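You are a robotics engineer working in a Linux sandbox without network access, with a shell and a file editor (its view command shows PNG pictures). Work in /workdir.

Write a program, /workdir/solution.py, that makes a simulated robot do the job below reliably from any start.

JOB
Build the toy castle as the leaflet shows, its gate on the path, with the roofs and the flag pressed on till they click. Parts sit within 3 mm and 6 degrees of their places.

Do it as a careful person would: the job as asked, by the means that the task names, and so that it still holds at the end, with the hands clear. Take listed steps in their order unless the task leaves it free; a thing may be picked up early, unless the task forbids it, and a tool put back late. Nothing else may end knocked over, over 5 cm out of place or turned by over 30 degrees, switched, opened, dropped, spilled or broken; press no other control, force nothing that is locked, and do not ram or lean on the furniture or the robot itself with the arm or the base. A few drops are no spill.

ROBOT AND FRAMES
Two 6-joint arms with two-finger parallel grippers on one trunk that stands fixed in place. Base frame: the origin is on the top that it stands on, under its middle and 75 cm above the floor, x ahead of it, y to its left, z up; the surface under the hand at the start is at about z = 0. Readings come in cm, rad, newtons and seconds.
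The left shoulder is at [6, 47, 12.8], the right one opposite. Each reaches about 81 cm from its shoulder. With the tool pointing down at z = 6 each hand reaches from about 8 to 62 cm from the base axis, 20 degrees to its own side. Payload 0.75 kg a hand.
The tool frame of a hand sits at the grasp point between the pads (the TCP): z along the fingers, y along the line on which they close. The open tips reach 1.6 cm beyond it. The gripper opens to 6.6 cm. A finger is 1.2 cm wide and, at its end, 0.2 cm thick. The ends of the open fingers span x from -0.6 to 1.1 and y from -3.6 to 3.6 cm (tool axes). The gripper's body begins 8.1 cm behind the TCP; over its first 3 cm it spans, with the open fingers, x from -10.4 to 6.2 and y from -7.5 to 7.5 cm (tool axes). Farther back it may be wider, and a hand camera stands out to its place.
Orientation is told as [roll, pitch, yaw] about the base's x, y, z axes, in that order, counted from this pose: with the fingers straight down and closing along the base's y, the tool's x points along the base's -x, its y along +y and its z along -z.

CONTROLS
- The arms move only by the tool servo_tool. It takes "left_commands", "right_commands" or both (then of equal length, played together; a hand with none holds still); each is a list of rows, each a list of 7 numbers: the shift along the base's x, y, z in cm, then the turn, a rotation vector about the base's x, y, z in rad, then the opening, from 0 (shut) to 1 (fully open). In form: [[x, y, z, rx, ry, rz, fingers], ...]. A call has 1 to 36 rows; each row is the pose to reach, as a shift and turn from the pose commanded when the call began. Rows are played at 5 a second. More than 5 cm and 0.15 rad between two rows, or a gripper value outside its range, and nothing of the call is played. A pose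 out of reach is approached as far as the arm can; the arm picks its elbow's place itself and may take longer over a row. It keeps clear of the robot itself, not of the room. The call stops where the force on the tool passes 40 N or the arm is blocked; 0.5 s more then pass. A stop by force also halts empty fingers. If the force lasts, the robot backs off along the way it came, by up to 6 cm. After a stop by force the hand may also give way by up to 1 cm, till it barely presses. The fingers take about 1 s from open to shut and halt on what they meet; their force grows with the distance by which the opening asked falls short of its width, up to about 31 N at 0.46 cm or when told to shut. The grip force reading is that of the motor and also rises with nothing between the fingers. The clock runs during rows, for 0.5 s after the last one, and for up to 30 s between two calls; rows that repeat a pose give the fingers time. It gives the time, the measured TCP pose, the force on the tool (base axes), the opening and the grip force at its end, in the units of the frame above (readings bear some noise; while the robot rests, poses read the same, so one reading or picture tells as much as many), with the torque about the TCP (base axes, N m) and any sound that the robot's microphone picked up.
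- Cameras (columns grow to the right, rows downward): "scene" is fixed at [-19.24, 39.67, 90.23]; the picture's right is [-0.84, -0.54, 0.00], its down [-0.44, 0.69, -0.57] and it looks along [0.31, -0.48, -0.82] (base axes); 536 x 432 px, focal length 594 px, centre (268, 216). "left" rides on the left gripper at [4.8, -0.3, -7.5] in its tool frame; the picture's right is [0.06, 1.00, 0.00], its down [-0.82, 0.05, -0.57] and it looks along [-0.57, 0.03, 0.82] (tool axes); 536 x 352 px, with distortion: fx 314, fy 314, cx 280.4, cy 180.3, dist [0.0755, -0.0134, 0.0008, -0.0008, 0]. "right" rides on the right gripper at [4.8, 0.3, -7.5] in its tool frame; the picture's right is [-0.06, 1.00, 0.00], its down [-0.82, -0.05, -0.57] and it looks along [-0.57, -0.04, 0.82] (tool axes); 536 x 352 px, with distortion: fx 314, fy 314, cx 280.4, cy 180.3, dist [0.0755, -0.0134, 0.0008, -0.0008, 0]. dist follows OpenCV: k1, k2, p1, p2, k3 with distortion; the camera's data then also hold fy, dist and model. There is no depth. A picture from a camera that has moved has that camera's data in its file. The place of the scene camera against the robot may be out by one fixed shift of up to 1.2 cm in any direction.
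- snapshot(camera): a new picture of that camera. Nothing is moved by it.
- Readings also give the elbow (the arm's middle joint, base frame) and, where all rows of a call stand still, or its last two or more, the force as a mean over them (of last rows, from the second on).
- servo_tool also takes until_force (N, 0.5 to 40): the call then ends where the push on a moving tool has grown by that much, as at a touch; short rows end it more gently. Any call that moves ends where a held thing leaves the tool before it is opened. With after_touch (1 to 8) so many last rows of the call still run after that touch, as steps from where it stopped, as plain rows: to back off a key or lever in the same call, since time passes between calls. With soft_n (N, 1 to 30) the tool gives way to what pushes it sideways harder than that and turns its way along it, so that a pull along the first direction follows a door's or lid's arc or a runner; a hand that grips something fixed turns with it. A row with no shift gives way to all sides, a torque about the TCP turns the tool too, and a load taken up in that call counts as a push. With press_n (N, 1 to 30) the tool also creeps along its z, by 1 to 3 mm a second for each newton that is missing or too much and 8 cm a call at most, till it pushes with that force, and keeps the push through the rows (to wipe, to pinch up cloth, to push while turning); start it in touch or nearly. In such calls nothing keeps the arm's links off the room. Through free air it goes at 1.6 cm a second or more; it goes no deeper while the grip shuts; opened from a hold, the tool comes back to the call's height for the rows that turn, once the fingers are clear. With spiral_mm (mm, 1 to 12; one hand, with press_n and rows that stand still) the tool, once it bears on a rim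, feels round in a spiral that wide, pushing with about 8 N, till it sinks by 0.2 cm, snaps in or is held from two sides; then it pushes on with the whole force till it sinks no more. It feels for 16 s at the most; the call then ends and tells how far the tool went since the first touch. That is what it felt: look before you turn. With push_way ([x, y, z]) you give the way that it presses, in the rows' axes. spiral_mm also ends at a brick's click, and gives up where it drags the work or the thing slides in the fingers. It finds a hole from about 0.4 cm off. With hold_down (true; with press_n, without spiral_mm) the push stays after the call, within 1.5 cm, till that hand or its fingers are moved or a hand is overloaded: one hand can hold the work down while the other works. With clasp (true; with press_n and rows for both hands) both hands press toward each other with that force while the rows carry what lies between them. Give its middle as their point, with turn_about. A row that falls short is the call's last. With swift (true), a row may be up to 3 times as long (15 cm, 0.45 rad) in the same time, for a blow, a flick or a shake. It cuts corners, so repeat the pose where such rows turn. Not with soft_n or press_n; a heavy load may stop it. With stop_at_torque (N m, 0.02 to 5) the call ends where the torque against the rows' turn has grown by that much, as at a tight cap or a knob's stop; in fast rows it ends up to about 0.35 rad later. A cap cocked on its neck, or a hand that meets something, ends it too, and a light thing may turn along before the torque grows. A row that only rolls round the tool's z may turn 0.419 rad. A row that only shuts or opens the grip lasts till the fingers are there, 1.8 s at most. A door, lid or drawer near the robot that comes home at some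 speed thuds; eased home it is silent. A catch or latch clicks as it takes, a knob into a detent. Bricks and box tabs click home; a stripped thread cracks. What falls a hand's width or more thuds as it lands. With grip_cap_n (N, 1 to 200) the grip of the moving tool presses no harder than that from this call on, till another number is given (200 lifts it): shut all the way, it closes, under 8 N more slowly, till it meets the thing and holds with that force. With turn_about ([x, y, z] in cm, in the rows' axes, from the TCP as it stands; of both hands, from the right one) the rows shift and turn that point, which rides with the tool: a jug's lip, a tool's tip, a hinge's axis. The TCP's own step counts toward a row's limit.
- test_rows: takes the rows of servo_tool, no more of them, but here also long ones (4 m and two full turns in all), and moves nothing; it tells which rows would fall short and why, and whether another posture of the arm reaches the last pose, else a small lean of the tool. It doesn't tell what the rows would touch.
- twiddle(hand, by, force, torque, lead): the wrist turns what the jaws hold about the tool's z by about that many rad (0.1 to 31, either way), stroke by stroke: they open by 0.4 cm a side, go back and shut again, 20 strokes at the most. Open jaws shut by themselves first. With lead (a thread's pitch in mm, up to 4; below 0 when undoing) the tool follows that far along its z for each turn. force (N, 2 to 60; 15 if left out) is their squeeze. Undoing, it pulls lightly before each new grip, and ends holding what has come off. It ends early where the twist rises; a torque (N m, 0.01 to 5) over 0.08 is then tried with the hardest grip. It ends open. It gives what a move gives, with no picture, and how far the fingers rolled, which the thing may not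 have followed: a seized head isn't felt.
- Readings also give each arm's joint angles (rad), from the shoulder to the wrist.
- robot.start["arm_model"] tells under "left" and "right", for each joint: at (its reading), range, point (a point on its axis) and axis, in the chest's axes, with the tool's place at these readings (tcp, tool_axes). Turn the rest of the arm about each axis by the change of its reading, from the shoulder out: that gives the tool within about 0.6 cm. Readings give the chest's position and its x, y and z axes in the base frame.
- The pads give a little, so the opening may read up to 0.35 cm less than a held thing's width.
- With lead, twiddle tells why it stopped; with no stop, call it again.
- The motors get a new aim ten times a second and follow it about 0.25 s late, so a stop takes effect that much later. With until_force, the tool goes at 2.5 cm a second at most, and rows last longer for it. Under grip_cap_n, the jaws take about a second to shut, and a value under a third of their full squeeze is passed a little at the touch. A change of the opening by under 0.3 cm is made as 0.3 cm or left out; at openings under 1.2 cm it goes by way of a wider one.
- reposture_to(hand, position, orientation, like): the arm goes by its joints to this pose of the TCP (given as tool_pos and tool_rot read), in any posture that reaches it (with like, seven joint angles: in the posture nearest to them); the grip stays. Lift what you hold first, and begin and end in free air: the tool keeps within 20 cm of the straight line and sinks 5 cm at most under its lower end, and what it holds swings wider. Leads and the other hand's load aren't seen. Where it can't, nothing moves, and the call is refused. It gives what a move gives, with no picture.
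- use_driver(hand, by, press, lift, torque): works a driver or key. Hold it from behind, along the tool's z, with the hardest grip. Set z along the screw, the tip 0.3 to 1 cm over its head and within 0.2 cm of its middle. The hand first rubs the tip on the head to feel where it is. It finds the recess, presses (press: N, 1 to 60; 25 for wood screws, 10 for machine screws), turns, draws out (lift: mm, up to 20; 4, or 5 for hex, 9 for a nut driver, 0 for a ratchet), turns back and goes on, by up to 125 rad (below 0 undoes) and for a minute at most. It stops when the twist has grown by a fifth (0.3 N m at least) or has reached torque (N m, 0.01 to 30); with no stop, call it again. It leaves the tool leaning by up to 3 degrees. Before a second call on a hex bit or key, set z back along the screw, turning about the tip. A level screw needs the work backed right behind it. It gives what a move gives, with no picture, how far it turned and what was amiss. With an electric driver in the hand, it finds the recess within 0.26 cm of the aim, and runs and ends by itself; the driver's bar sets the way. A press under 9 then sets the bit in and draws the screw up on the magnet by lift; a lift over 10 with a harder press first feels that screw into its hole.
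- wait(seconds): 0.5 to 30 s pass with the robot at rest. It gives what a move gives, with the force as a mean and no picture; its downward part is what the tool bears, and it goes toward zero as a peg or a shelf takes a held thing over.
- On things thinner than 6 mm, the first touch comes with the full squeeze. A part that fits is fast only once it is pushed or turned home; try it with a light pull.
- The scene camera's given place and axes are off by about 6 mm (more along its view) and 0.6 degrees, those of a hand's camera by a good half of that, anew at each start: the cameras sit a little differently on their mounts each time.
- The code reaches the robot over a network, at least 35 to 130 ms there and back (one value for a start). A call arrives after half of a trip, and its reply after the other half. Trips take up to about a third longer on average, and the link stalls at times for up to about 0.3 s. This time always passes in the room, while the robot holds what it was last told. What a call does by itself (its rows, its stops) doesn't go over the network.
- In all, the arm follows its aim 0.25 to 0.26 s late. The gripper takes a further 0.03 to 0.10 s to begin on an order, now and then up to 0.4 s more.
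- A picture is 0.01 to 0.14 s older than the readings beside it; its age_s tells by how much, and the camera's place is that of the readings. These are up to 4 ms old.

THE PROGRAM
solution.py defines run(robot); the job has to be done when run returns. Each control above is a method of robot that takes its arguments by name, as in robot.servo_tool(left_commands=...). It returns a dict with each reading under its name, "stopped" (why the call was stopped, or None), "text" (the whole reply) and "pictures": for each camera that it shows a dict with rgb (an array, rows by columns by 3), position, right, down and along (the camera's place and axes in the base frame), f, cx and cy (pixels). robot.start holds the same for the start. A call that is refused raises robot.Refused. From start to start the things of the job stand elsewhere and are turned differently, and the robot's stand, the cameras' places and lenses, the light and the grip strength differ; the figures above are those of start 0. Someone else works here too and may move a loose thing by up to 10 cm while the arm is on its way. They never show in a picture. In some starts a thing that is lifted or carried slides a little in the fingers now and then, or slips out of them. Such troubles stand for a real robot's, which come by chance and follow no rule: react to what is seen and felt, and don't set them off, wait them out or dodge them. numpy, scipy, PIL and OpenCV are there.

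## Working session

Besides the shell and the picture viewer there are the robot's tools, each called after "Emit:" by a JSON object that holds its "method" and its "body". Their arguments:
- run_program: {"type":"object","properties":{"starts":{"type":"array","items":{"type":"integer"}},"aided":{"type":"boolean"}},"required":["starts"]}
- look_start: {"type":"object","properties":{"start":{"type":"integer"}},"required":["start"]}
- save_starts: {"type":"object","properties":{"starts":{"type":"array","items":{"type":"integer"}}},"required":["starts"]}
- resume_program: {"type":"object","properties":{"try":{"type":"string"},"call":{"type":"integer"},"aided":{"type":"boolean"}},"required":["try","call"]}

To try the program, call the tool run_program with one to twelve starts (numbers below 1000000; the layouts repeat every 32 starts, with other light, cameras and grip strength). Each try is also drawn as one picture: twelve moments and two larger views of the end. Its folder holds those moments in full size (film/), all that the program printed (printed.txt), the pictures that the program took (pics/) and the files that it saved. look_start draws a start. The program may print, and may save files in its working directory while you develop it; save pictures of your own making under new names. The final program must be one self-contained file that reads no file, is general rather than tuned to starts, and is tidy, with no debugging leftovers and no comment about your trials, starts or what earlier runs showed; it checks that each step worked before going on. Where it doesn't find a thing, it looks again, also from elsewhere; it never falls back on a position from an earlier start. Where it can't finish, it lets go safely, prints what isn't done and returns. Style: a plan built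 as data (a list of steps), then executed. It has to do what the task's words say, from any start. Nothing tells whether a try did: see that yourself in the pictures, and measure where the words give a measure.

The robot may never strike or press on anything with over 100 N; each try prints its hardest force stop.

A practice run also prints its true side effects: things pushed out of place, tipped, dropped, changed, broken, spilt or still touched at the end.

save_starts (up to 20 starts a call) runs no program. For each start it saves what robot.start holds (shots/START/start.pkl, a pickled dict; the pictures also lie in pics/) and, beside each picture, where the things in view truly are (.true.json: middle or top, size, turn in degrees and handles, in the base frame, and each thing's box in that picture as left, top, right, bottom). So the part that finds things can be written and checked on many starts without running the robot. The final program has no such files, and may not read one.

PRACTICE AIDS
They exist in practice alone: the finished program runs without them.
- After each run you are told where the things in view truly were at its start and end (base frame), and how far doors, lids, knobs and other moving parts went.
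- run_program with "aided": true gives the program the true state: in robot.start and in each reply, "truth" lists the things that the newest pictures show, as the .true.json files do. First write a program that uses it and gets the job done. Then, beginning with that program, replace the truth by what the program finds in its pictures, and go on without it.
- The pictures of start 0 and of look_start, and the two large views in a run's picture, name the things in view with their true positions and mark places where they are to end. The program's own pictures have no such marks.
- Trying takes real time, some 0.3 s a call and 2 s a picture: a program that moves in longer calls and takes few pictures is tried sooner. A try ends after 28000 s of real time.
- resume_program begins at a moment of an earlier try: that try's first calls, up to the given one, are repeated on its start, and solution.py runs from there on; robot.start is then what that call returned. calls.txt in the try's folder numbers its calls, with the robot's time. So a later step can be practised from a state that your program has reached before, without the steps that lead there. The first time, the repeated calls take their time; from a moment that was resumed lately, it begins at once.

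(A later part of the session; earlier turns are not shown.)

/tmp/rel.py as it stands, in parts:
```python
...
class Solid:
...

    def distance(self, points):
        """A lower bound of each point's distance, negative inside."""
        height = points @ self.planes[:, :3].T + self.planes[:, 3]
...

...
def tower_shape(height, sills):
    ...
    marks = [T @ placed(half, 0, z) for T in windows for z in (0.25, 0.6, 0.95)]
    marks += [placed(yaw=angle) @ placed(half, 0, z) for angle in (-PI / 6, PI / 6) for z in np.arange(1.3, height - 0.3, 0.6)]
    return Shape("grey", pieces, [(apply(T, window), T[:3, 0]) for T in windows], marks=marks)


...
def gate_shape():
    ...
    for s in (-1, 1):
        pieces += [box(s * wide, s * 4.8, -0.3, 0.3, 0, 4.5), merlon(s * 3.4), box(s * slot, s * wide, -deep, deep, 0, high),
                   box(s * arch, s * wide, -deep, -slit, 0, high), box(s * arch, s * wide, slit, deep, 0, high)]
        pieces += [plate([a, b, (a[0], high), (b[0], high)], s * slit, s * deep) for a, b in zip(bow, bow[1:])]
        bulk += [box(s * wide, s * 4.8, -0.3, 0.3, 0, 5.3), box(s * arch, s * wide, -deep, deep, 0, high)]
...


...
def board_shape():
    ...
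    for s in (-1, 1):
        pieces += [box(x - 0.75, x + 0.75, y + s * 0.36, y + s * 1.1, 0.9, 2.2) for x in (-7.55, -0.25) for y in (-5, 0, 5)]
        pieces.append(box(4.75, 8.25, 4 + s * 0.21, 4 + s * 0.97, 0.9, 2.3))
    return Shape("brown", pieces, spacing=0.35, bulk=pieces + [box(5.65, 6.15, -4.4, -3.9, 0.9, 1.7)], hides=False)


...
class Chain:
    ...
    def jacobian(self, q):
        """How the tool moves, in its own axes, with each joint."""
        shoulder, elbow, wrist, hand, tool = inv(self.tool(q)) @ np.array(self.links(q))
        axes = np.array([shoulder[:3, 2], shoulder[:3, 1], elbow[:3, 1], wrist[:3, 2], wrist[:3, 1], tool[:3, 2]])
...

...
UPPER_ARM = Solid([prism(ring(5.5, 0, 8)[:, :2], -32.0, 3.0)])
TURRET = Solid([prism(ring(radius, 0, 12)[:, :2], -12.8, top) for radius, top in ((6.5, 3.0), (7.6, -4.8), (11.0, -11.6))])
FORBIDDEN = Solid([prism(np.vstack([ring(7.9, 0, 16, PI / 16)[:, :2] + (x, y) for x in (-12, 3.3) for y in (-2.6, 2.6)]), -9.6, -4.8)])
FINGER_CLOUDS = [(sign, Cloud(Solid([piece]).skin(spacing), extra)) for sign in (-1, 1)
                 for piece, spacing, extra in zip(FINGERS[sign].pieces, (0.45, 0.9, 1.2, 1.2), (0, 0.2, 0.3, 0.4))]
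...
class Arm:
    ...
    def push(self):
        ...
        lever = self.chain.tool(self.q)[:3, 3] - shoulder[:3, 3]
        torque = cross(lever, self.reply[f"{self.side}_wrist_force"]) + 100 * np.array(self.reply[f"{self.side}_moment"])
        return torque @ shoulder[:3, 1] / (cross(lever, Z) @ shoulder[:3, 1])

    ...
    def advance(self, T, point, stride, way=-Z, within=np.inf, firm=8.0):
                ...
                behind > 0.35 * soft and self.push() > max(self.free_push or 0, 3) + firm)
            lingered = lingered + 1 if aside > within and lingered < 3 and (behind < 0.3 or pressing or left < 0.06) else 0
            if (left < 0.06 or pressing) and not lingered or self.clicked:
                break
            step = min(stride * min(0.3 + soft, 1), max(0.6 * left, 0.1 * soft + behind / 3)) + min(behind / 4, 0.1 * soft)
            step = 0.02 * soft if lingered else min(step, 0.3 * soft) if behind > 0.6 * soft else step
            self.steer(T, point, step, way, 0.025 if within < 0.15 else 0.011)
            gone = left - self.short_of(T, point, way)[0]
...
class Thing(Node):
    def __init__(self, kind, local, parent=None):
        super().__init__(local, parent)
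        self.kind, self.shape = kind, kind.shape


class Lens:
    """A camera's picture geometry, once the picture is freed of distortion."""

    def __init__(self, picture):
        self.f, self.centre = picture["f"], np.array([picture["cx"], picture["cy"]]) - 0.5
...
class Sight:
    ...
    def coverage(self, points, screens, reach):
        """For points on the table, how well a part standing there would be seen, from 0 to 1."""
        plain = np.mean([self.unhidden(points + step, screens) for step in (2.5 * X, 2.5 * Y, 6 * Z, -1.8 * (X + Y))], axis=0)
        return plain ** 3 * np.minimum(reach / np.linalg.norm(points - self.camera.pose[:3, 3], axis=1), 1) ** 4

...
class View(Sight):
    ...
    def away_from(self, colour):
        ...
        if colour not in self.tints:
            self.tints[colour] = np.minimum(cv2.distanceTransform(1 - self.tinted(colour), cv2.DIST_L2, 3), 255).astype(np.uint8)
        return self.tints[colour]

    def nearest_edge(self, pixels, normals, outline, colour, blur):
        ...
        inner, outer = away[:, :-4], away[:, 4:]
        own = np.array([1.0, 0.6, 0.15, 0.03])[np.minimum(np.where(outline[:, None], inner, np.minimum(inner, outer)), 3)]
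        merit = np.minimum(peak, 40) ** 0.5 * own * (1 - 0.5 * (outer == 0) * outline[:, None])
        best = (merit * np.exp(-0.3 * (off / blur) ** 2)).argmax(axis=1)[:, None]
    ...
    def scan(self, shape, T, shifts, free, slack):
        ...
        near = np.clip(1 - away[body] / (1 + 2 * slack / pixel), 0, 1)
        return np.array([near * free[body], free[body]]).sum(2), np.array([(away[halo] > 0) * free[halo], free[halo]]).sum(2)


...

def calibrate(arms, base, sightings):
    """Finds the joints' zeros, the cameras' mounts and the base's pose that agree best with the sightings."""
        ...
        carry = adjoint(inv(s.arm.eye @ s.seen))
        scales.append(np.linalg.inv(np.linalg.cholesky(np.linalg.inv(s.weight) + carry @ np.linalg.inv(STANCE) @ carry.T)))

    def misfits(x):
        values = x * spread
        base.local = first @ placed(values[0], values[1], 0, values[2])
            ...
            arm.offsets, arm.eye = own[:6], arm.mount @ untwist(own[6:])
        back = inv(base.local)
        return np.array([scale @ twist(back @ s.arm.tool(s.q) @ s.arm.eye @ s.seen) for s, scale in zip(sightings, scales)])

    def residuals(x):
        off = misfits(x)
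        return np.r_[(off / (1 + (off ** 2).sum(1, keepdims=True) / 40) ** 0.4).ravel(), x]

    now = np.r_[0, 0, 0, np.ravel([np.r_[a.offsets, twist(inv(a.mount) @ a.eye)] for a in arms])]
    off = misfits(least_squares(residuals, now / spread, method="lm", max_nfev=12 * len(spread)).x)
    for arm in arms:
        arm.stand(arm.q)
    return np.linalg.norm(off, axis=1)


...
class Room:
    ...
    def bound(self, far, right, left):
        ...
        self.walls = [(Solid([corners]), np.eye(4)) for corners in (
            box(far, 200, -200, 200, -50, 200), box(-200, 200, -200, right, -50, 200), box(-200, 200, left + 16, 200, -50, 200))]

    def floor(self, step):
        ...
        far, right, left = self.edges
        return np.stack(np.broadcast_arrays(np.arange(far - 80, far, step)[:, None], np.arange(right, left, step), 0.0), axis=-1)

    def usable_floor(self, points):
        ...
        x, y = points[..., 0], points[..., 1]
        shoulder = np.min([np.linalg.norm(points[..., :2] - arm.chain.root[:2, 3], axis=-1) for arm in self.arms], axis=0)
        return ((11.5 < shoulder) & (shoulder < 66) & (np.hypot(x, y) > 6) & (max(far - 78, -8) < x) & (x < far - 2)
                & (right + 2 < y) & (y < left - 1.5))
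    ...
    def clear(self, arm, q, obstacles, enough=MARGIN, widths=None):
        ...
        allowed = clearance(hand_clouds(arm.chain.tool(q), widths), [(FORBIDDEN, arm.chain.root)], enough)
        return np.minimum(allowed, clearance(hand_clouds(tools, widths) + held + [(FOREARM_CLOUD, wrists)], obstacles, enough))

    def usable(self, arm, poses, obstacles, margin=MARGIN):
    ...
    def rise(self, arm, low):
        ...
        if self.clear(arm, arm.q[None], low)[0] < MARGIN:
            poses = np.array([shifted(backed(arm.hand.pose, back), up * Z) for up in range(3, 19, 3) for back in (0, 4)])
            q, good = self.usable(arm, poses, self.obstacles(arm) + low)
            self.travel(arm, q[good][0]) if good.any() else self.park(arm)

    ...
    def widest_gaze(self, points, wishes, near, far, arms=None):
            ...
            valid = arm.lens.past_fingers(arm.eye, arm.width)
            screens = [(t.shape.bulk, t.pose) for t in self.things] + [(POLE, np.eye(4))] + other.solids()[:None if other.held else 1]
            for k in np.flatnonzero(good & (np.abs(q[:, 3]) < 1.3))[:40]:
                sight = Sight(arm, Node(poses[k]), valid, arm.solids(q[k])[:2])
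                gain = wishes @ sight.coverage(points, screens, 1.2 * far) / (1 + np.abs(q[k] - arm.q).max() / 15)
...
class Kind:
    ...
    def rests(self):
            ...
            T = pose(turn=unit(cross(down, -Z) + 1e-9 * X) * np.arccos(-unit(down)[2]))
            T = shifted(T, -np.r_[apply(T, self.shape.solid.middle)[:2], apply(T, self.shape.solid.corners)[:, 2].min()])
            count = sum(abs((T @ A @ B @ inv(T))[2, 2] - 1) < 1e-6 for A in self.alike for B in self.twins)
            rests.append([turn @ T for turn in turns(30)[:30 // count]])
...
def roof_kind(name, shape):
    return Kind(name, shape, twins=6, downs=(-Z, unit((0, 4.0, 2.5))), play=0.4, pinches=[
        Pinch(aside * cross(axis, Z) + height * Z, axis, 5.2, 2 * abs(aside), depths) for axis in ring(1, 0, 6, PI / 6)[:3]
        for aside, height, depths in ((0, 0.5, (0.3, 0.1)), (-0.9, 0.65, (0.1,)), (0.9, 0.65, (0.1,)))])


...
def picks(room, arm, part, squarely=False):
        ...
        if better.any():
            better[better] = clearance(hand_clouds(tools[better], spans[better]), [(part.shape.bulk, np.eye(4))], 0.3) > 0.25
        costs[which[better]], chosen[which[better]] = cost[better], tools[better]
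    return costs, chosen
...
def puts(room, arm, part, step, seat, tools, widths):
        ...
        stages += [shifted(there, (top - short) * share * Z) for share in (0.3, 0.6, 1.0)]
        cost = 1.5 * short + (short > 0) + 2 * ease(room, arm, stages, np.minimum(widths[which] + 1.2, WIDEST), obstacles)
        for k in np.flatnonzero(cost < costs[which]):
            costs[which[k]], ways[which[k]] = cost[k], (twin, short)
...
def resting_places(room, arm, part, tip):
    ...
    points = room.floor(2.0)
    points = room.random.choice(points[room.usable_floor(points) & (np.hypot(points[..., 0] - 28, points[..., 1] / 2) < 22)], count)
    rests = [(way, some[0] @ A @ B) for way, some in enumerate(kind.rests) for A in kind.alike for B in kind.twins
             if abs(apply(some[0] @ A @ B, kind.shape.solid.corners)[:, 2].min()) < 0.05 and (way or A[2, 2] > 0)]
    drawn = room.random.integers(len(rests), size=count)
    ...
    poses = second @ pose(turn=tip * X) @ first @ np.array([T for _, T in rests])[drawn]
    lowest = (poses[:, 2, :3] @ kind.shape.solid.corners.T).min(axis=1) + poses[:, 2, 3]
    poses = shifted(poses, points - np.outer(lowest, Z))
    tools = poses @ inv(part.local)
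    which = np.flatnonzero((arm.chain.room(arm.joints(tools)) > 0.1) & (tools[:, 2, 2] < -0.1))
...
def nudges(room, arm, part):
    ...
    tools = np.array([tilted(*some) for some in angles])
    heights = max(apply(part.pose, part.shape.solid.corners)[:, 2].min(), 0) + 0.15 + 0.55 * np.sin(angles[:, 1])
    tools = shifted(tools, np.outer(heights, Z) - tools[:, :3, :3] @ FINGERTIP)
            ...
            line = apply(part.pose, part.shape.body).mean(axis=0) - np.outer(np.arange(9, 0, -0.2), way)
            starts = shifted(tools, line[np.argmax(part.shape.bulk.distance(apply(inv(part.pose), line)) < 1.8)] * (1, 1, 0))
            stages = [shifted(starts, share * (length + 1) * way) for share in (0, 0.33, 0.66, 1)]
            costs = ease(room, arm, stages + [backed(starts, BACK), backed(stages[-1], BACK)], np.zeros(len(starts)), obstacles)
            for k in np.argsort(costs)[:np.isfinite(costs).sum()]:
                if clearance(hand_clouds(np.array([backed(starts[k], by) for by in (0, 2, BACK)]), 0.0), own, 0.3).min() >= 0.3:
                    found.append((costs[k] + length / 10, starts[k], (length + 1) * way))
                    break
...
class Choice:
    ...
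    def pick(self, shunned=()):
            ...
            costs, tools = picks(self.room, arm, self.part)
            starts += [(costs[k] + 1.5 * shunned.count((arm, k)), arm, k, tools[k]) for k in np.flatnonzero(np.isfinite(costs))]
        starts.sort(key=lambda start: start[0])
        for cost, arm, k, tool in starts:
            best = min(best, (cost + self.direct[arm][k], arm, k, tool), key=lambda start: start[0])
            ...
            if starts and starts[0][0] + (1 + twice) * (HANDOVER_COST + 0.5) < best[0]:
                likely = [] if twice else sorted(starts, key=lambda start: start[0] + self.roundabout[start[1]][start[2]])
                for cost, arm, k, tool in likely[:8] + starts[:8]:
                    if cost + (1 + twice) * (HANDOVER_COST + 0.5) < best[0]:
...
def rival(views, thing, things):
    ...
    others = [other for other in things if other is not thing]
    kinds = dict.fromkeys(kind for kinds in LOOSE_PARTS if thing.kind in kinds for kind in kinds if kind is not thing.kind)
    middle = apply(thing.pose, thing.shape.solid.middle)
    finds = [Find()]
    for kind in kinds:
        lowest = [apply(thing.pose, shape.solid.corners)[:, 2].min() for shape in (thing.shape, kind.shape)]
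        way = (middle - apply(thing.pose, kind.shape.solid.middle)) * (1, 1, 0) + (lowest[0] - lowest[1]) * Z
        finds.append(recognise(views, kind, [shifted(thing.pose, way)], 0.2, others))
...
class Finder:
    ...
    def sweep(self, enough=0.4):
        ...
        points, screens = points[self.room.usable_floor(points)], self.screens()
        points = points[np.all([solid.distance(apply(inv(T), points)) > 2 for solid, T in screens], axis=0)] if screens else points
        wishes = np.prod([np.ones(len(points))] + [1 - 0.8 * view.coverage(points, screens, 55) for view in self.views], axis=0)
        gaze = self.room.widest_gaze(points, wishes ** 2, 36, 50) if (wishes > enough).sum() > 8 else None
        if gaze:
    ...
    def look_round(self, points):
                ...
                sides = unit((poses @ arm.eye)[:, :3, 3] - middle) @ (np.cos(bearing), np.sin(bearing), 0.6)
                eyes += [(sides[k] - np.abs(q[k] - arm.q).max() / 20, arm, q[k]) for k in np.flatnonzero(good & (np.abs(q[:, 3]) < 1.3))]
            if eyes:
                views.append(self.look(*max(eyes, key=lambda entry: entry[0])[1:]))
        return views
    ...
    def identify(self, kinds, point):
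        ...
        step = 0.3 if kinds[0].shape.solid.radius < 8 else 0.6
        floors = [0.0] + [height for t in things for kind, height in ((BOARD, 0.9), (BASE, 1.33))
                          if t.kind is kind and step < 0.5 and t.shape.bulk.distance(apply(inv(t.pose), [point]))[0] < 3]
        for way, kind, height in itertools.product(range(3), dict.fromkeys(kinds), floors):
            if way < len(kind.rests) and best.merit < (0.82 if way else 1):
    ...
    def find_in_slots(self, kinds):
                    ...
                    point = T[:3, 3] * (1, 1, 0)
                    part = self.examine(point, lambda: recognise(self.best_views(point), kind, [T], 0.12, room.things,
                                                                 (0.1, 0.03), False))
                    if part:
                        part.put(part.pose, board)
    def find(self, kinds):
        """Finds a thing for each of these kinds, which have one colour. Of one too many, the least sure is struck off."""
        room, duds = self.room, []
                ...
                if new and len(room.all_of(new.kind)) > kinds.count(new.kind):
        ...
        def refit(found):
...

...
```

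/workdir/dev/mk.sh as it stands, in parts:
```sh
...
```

```bash
cd /workdir && cp -r src dev/src_042 && cat > /tmp/tidy.py <<'E'
import glob
R={}
def rep(f,old,new):
    p=glob.glob(f'/workdir/src/{f}*.py')[0]; s=open(p).read()
    assert s.count(old)==1,(f,old,s.count(old))
    open(p,'w').write(s.replace(old,new))
rep('20','''    marks += [placed(yaw=angle) @ placed(half, 0, z) for angle in (-PI / 6, PI / 6) for z in np.arange(1.3, height - 0.3, 0.6)]''',
'''    marks += [placed(yaw=angle) @ placed(half, 0, z)
              for angle in (-PI / 6, PI / 6) for z in np.arange(1.3, height - 0.3, 0.6)]''')
rep('20','''        pieces += [box(s * wide, s * 4.8, -0.3, 0.3, 0, 4.5), merlon(s * 3.4), box(s * slot, s * wide, -deep, deep, 0, high),
''','''        pieces += [box(s * wide, s * 4.8, -0.3, 0.3, 0, 4.5), merlon(s * 3.4),
                   box(s * slot, s * wide, -deep, deep, 0, high),
''')
rep('20','''        pieces += [box(x - 0.75, x + 0.75, y + s * 0.36, y + s * 1.1, 0.9, 2.2) for x in (-7.55, -0.25) for y in (-5, 0, 5)]''',
'''        pieces += [box(x - 0.75, x + 0.75, y + s * 0.36, y + s * 1.1, 0.9, 2.2)
                   for x in (-7.55, -0.25) for y in (-5, 0, 5)]''')
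rep('30','shoulder, elbow, wrist, hand, tool = inv','shoulder, elbow, wrist, _, tool = inv')
rep('35','''TURRET = Solid([prism(ring(radius, 0, 12)[:, :2], -12.8, top) for radius, top in ((6.5, 3.0), (7.6, -4.8), (11.0, -11.6))])''',
'''TURRET = Solid([prism(ring(radius, 0, 12)[:, :2], -12.8, top)
                for radius, top in ((6.5, 3.0), (7.6, -4.8), (11.0, -11.6))])''')
rep('35','''FORBIDDEN = Solid([prism(np.vstack([ring(7.9, 0, 16, PI / 16)[:, :2] + (x, y) for x in (-12, 3.3) for y in (-2.6, 2.6)]), -9.6, -4.8)])''',
'''FORBIDDEN = Solid([prism(np.vstack([ring(7.9, 0, 16, PI / 16)[:, :2] + (x, y)
                                    for x in (-12, 3.3) for y in (-2.6, 2.6)]), -9.6, -4.8)])''')
rep('40','''        torque = cross(lever, self.reply[f"{self.side}_wrist_force"]) + 100 * np.array(self.reply[f"{self.side}_moment"])
''','''        force, moment = (np.array(self.reply[f"{self.side}_{name}"]) for name in ("wrist_force", "moment"))
        torque = cross(lever, force) + 100 * moment
''')
rep('40','''            lingered = lingered + 1 if aside > within and lingered < 3 and (behind < 0.3 or pressing or left < 0.06) else 0
''','''            lingers = aside > within and lingered < 3 and (behind < 0.3 or pressing or left < 0.06)
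            lingered = lingered + 1 if lingers else 0
''')
rep('40','''            step = min(stride * min(0.3 + soft, 1), max(0.6 * left, 0.1 * soft + behind / 3)) + min(behind / 4, 0.1 * soft)
''','''            step = min(stride * min(0.3 + soft, 1), max(0.6 * left, 0.1 * soft + behind / 3))
            step += min(behind / 4, 0.1 * soft)
''')
rep('50','''        plain = np.mean([self.unhidden(points + step, screens) for step in (2.5 * X, 2.5 * Y, 6 * Z, -1.8 * (X + Y))], axis=0)
''','''        steps = (2.5 * X, 2.5 * Y, 6 * Z, -1.8 * (X + Y))
        plain = np.mean([self.unhidden(points + step, screens) for step in steps], axis=0)
''')
rep('50','''            self.tints[colour] = np.minimum(cv2.distanceTransform(1 - self.tinted(colour), cv2.DIST_L2, 3), 255).astype(np.uint8)
''','''            away = cv2.distanceTransform(1 - self.tinted(colour), cv2.DIST_L2, 3)
            self.tints[colour] = np.minimum(away, 255).astype(np.uint8)
''')
rep('50','''        own = np.array([1.0, 0.6, 0.15, 0.03])[np.minimum(np.where(outline[:, None], inner, np.minimum(inner, outer)), 3)]
''','''        nearest = np.where(outline[:, None], inner, np.minimum(inner, outer))
        own = np.array([1.0, 0.6, 0.15, 0.03])[np.minimum(nearest, 3)]
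''')
rep('50','''        return np.array([near * free[body], free[body]]).sum(2), np.array([(away[halo] > 0) * free[halo], free[halo]]).sum(2)
''','''        return [np.array([good * free[at], free[at]]).sum(2) for good, at in ((near, body), (away[halo] > 0, halo))]
''')
rep('55','''        scales.append(np.linalg.inv(np.linalg.cholesky(np.linalg.inv(s.weight) + carry @ np.linalg.inv(STANCE) @ carry.T)))
''','''        doubt = np.linalg.inv(s.weight) + carry @ np.linalg.inv(STANCE) @ carry.T
        scales.append(np.linalg.inv(np.linalg.cholesky(doubt)))
''')
rep('55','''        return np.array([scale @ twist(back @ s.arm.tool(s.q) @ s.arm.eye @ s.seen) for s, scale in zip(sightings, scales)])
''','''        return np.array([scale @ twist(back @ s.arm.tool(s.q) @ s.arm.eye @ s.seen)
                         for s, scale in zip(sightings, scales)])
''')
rep('55','''    off = misfits(least_squares(residuals, now / spread, method="lm", max_nfev=12 * len(spread)).x)
    for arm in arms:
        arm.stand(arm.q)
    return np.linalg.norm(off, axis=1)
''','''    take_up(least_squares(residuals, now / spread, method="lm", max_nfev=12 * len(spread)).x)
    for arm in arms:
        arm.stand(arm.q)
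''')
rep('55','''    def misfits(x):
        values''','''    def take_up(x):
        values''')
rep('55','''        back = inv(base.local)
        return np.array([scale @ twist(back @ s.arm.tool(s.q) @ s.arm.eye @ s.seen)
                         for s, scale in zip(sightings, scales)])

    def residuals(x):
        off = misfits(x)
''','''
    def residuals(x):
        take_up(x)
        back = inv(base.local)
        off = np.array([scale @ twist(back @ s.arm.tool(s.q) @ s.arm.eye @ s.seen)
                        for s, scale in zip(sightings, scales)])
''')
rep('78','misfits = calibrate(','calibrate(')
rep('78','''        print("   misfits", misfits.round(1))  #DEV
''','')
rep('60','''            box(far, 200, -200, 200, -50, 200), box(-200, 200, -200, right, -50, 200), box(-200, 200, left + 16, 200, -50, 200))]''',
'''            box(far, 200, -200, 200, -50, 200), box(-200, 200, -200, right, -50, 200),
            box(-200, 200, left + 16, 200, -50, 200))]''')
rep('60','''        return np.stack(np.broadcast_arrays(np.arange(far - 80, far, step)[:, None], np.arange(right, left, step), 0.0), axis=-1)
''','''        xs, ys = np.arange(far - 80, far, step), np.arange(right, left, step)
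        return np.stack(np.broadcast_arrays(xs[:, None], ys, 0.0), axis=-1)
''')
rep('60','''        shoulder = np.min([np.linalg.norm(points[..., :2] - arm.chain.root[:2, 3], axis=-1) for arm in self.arms], axis=0)
''','''        shoulder = np.min([np.hypot(x - arm.chain.root[0, 3], y - arm.chain.root[1, 3]) for arm in self.arms], axis=0)
''')
rep('60','''        return np.minimum(allowed, clearance(hand_clouds(tools, widths) + held + [(FOREARM_CLOUD, wrists)], obstacles, enough))
''','''        movers = hand_clouds(tools, widths) + held + [(FOREARM_CLOUD, wrists)]
        return np.minimum(allowed, clearance(movers, obstacles, enough))
''')
rep('60','''            poses = np.array([shifted(backed(arm.hand.pose, back), up * Z) for up in range(3, 19, 3) for back in (0, 4)])
            q, good = self.usable(arm, poses, self.obstacles(arm) + low)
''','''            poses = [shifted(backed(arm.hand.pose, back), up * Z) for up in range(3, 19, 3) for back in (0, 4)]
            q, good = self.usable(arm, np.array(poses), self.obstacles(arm) + low)
''')
rep('60','''            screens = [(t.shape.bulk, t.pose) for t in self.things] + [(POLE, np.eye(4))] + other.solids()[:None if other.held else 1]
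''','''            screens = [(t.shape.bulk, t.pose) for t in self.things] + [(POLE, np.eye(4))]
            screens += other.solids()[:None if other.held else 1]
''')
rep('65','''                rows.append((tool, pinch.width, pinch.cost + pinch.depths[0] - depth + 4 * hidden, PAD + (TIP - depth) * Z))
''','''                cost = pinch.cost + pinch.depths[0] - depth + 4 * hidden
                rows.append((tool, pinch.width, cost, PAD + (TIP - depth) * Z))
''')
rep('65','''            T = shifted(T, -np.r_[apply(T, self.shape.solid.middle)[:2], apply(T, self.shape.solid.corners)[:, 2].min()])
''','''            T = shifted(T, -np.r_[apply(T, self.shape.solid.middle)[:2], self.shape.solid.lowest(T)])
''')
rep('10','''    def distance(self, points):
        """A lower''','''    def lowest(self, T):
        """The height of the lowest corner at each of these poses."""
        return (T[..., 2, :3] @ self.corners.T).min(axis=-1) + T[..., 2, 3]

    def distance(self, points):
        """A lower''')
rep('65','''        Pinch(aside * cross(axis, Z) + height * Z, axis, 5.2, 2 * abs(aside), depths) for axis in ring(1, 0, 6, PI / 6)[:3]
''','''        Pinch(aside * cross(axis, Z) + height * Z, axis, 5.2, 2 * abs(aside), depths)
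        for axis in ring(1, 0, 6, PI / 6)[:3]
''')
rep('75','''            better[better] = clearance(hand_clouds(tools[better], spans[better]), [(part.shape.bulk, np.eye(4))], 0.3) > 0.25
''','''            movers = hand_clouds(tools[better], spans[better])
            better[better] = clearance(movers, [(part.shape.bulk, np.eye(4))], 0.3) > 0.25
''')
rep('75','''        cost = 1.5 * short + (short > 0) + 2 * ease(room, arm, stages, np.minimum(widths[which] + 1.2, WIDEST), obstacles)
''','''        spans = np.minimum(widths[which] + 1.2, WIDEST)
        cost = 1.5 * short + (short > 0) + 2 * ease(room, arm, stages, spans, obstacles)
''')
rep('75','''    points = room.random.choice(points[room.usable_floor(points) & (np.hypot(points[..., 0] - 28, points[..., 1] / 2) < 22)], count)
''','''    handy = room.usable_floor(points) & (np.hypot(points[..., 0] - 28, points[..., 1] / 2) < 22)
    points = room.random.choice(points[handy], count)
''')
rep('75','abs(apply(some[0] @ A @ B, kind.shape.solid.corners)[:, 2].min()) < 0.05','abs(kind.shape.solid.lowest(some[0] @ A @ B)) < 0.05')
rep('75','''    lowest = (poses[:, 2, :3] @ kind.shape.solid.corners.T).min(axis=1) + poses[:, 2, 3]
    poses = shifted(poses, points - np.outer(lowest, Z))
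''','''    poses = shifted(poses, points - np.outer(kind.shape.solid.lowest(poses), Z))
''')
rep('75','max(apply(part.pose, part.shape.solid.corners)[:, 2].min(), 0)','max(part.shape.solid.lowest(part.pose), 0)')
rep('75','''            starts = shifted(tools, line[np.argmax(part.shape.bulk.distance(apply(inv(part.pose), line)) < 1.8)] * (1, 1, 0))
''','''            close = part.shape.bulk.distance(apply(inv(part.pose), line)) < 1.8
            starts = shifted(tools, line[close.argmax()] * (1, 1, 0))
''')
rep('75','''            costs = ease(room, arm, stages + [backed(starts, BACK), backed(stages[-1], BACK)], np.zeros(len(starts)), obstacles)
''','''            stages += [backed(starts, BACK), backed(stages[-1], BACK)]
            costs = ease(room, arm, stages, np.zeros(len(starts)), obstacles)
''')
rep('75','''                if clearance(hand_clouds(np.array([backed(starts[k], by) for by in (0, 2, BACK)]), 0.0), own, 0.3).min() >= 0.3:
''','''                way_in = np.array([backed(starts[k], by) for by in (0, 2, BACK)])
                if clearance(hand_clouds(way_in, 0.0), own, 0.3).min() >= 0.3:
''')
rep('75','''            starts += [(costs[k] + 1.5 * shunned.count((arm, k)), arm, k, tools[k]) for k in np.flatnonzero(np.isfinite(costs))]
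''','''            starts += [(costs[k] + 1.5 * shunned.count((arm, k)), arm, k, tools[k])
                       for k in np.flatnonzero(np.isfinite(costs))]
''')
rep('75','''                likely = [] if twice else sorted(starts, key=lambda start: start[0] + self.roundabout[start[1]][start[2]])
''','''                likely = [] if twice else sorted(starts, key=lambda one: one[0] + self.roundabout[one[1]][one[2]])
''')
rep('78','''    kinds = dict.fromkeys(kind for kinds in LOOSE_PARTS if thing.kind in kinds for kind in kinds if kind is not thing.kind)
''','''    kinds = dict.fromkeys(kind for kinds in LOOSE_PARTS if thing.kind in kinds
                          for kind in kinds if kind is not thing.kind)
''')
rep('78','''        lowest = [apply(thing.pose, shape.solid.corners)[:, 2].min() for shape in (thing.shape, kind.shape)]
''','''        lowest = [shape.solid.lowest(thing.pose) for shape in (thing.shape, kind.shape)]
''')
rep('78','''        points = points[np.all([solid.distance(apply(inv(T), points)) > 2 for solid, T in screens], axis=0)] if screens else points
        wishes = np.prod([np.ones(len(points))] + [1 - 0.8 * view.coverage(points, screens, 55) for view in self.views], axis=0)
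''','''        for solid, T in screens:
            points = points[solid.distance(apply(inv(T), points)) > 2]
        wishes = np.ones(len(points))
        for view in self.views:
            wishes *= 1 - 0.8 * view.coverage(points, screens, 55)
''')
rep('78','''                eyes += [(sides[k] - np.abs(q[k] - arm.q).max() / 20, arm, q[k]) for k in np.flatnonzero(good & (np.abs(q[:, 3]) < 1.3))]
''','''                eyes += [(sides[k] - np.abs(q[k] - arm.q).max() / 20, arm, q[k])
                         for k in np.flatnonzero(good & (np.abs(q[:, 3]) < 1.3))]
''')
rep('78','''        floors = [0.0] + [height for t in things for kind, height in ((BOARD, 0.9), (BASE, 1.33))
                          if t.kind is kind and step < 0.5 and t.shape.bulk.distance(apply(inv(t.pose), [point]))[0] < 3]
''','''        floors = [0.0] + [height for t in things for kind, height in ((BOARD, 0.9), (BASE, 1.33))
                          if t.kind is kind and step < 0.5 and t.distance(point) < 3]
''')
rep('50','''        self.kind, self.shape = kind, kind.shape

''','''        self.kind, self.shape = kind, kind.shape

    def distance(self, point):
        """How far a point of the room is from the thing's bulk."""
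        return self.shape.bulk.distance(apply(inv(self.pose), [point]))[0]

''')
rep('78','''                    part = self.examine(point, lambda: recognise(self.best_views(point), kind, [T], 0.12, room.things,
                                                                 (0.1, 0.03), False))
''','''                    part = self.examine(point, lambda: recognise(
                        self.best_views(point), kind, [T], 0.12, room.things, (0.1, 0.03), False))
''')
rep('78','''                    room.forget(min((thing for thing in room.all_of(new.kind) if thing.parent is None), key=self.merits.get))
''','''                    room.forget(min((t for t in room.all_of(new.kind) if t.parent is None), key=self.merits.get))
''')
rep('78','''        """Finds a thing for each of these kinds, which have one colour. Of one too many, the least sure is struck off."""''',
'''        """Finds a thing for each of these kinds of one colour. Of one too many, the least sure is struck off."""''')
rep('78','''            starts = [{stand: placed(*T[:2, 3], 0, yaw_of(before) + wrap(yaw_of(T) - yaw_of(before), 2 * PI / len(stand.kind.alike)))}
''','''            yaw, period = yaw_of(before), 2 * PI / len(stand.kind.alike)
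            starts = [{stand: placed(*T[:2, 3], 0, yaw + wrap(yaw_of(T) - yaw, period))}
''')
rep('78','''            for q in itertools.chain(*(room.telling_postures(arm, base.pose[:3, 3], near, far, count) for _ in range(2))):
''','''            for q in [q for _ in range(2) for q in room.telling_postures(arm, base.pose[:3, 3], near, far, count)]:
''')
rep('78','''        """Finds the leaflet at the back of the table; then tries it along its line, as its print may pass for its ends."""''',
'''        """Finds the leaflet at the back, then tries it along its line, as its print may pass for its ends."""''')
rep('80','''    poses = [turned_about(T, apply(hand, PAD + Z), angle * hand[:3, 1]) for T in rolled(part) for angle in np.arange(-7, 8) * 0.08]
''','''    poses = [turned_about(T, apply(hand, PAD + Z), angle * hand[:3, 1])
             for T in rolled(part) for angle in np.arange(-7, 8) * 0.08]
''')
rep('80','''            (_, T), = seek(views[:1], part.shape, [before], lattice(reach, 0.12) @ views[0].camera.pose[:3, :3].T, [], 0.06)
''','''            shifts = lattice(reach, 0.12) @ views[0].camera.pose[:3, :3].T
            (_, T), = seek(views[:1], part.shape, [before], shifts, [], 0.06)
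''')
rep('80','near = thing.shape.bulk.distance(apply(inv(thing.pose), before[None, :3, 3]))[0] < 9 and reach > 1','near = thing.distance(before[:3, 3]) < 9 and reach > 1')
rep('80','''            refind(views[:1], part, room.things, [part.pose], lattice(reach, 0.12), lambda one: resting(one, 0.3, 0.2, tilt))
''','''            refind(views[:1], part, room.things, [part.pose], lattice(reach, 0.12),
                   lambda one: resting(one, 0.3, 0.2, tilt))
''')
rep('80','''        """Moves those parts of later steps away that are in the way, or could hardly be taken when the castle has grown."""''',
'''        """Moves those parts of later steps away that are in the way, or hard to take once the castle has grown."""''')
rep('80','''        rows = np.vstack([(motion(part, point, list(known)) - motion(guide, point, list(known))) * [[1], [1], [0.3]]
                          for guide, point in zip(guides, spots)])''','''        rows = np.vstack([(motion(part, point, list(known)) - motion(guide, point, list(known))) * [[1], [1], [0.3]]
                          for guide, point in zip(guides, spots)])''')
rep('80','''        known = {**{guide: trust(0.05, 0.01) for guide in guides}, part: 16 * in_grip(part), room.base: trust(0.08, 0.002)}
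''','''        known = {guide: trust(0.05, 0.01) for guide in guides}
        known.update({part: 16 * in_grip(part), room.base: trust(0.08, 0.002)})
''')
rep('80','''        seen = [seek(views[:1], part.shape, [part.pose], lattice(1.8, 0.12) @ plane.T, castle, 0.06)[0][1] for plane in planes]
''','''        seen = [seek(views[:1], part.shape, [part.pose], lattice(1.8, 0.12) @ plane.T, castle, 0.06)[0][1]
                for plane in planes]
''')
rep('80','''                refind(views, part, room.things, rolled(part), lattice(0.2, 0.1), lambda one: trust(0.1, (0.02, 0.02, 0.3)))
''','''                refind(views, part, room.things, rolled(part), lattice(0.2, 0.1),
                       lambda one: trust(0.1, (0.02, 0.02, 0.3)))
''')
rep('80','''        return self.finder.look_round(np.array([apply(self.seat(step), step.kind.shape.solid.middle) for step in steps]))
''','''        middles = [apply(self.seat(step), step.kind.shape.solid.middle) for step in steps]
        return self.finder.look_round(np.array(middles))
''')
rep('80','''        weight = fit(list(itertools.product(views, castle + [part])), {**loose, part: in_grip(part)}, room.things)
        if part.kind.rolls: print("   roll sigma", np.sqrt(np.linalg.inv(weight)[-1, -1]) / DEG)  #DEV
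''','''        fit(list(itertools.product(views, castle + [part])), {**loose, part: in_grip(part)}, room.things)
''')
E
python3 /tmp/tidy.py && python3 dev/release.py /tmp/rel.py; grep -n '.\{121,\}' src/*.py | grep -v '#DEV' | cut -c1-170; cat dev/full.py; cat dev/rs.py
```

```text
never used run
never used run
2759 lines; over 120: 0 over 130: 0
_run=run
def _resume(robot,path):
    b=load(robot,path); room=b.room
    for a in room.arms:
        a.__dict__.setdefault('doubt',0.01); a.clicked=False
    PATCH(b)
    build(robot,b)
    for arm in room.arms:
        if arm.held: attempt(robot,b.put_down,arm)
    for arm in room.arms: attempt(robot,room.park,arm)
    print('built',list(b.built),'fast',b.fast); _print(len(b.built),'built; fast',b.fast)
def PATCH(b):
    b.flawed=[]; b.finder.__dict__.setdefault("merits",{t:.8 for t in b.room.things})
    for t in b.room.things:
        if t.parent is None and t.kind not in (BASE,BOARD,LEAFLET): unsink(t,b.room.but(t))
def run(robot):
    import traceback,json
    try:
        t=robot.start.get('time',0)
        if t>1:
            idx=json.load(open('/workdir/dev/resume.json')); k=min(idx,key=lambda k:abs(float(k)-t)); print('resume',t,idx[k]); _resume(robot,idx[k])
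        else: _run(robot)
    except Exception: print(traceback.format_exc()); _print('CRASH',traceback.format_exc()[-600:])
import sys,re,json,os
f='/workdir/dev/resume.json'; idx=json.load(open(f)) if os.path.exists(f) else {}
for spec in sys.argv[1:]:
    run,st,n=spec.split('/'); d=f'/workdir/runs/{run}_start{st}'
    t=float(re.search(rf'SAVED {n} t (\S+)',open(d+'/log.txt').read())[1])
    calls=[l.split() for l in open(d+'/calls.txt')]
    c=min((l for l in calls if l[-1]!='snapshot'),key=lambda l:abs(float(l[1])-t))
    idx[str(t)]=f'{d}/s{n}.pkl'; print(f'{run}_start{st}',c,t)
json.dump(idx,open(f,'w'))
```

```bash
cd /workdir && dev/mk.sh dev/full.py
```

```text
(no output)
```

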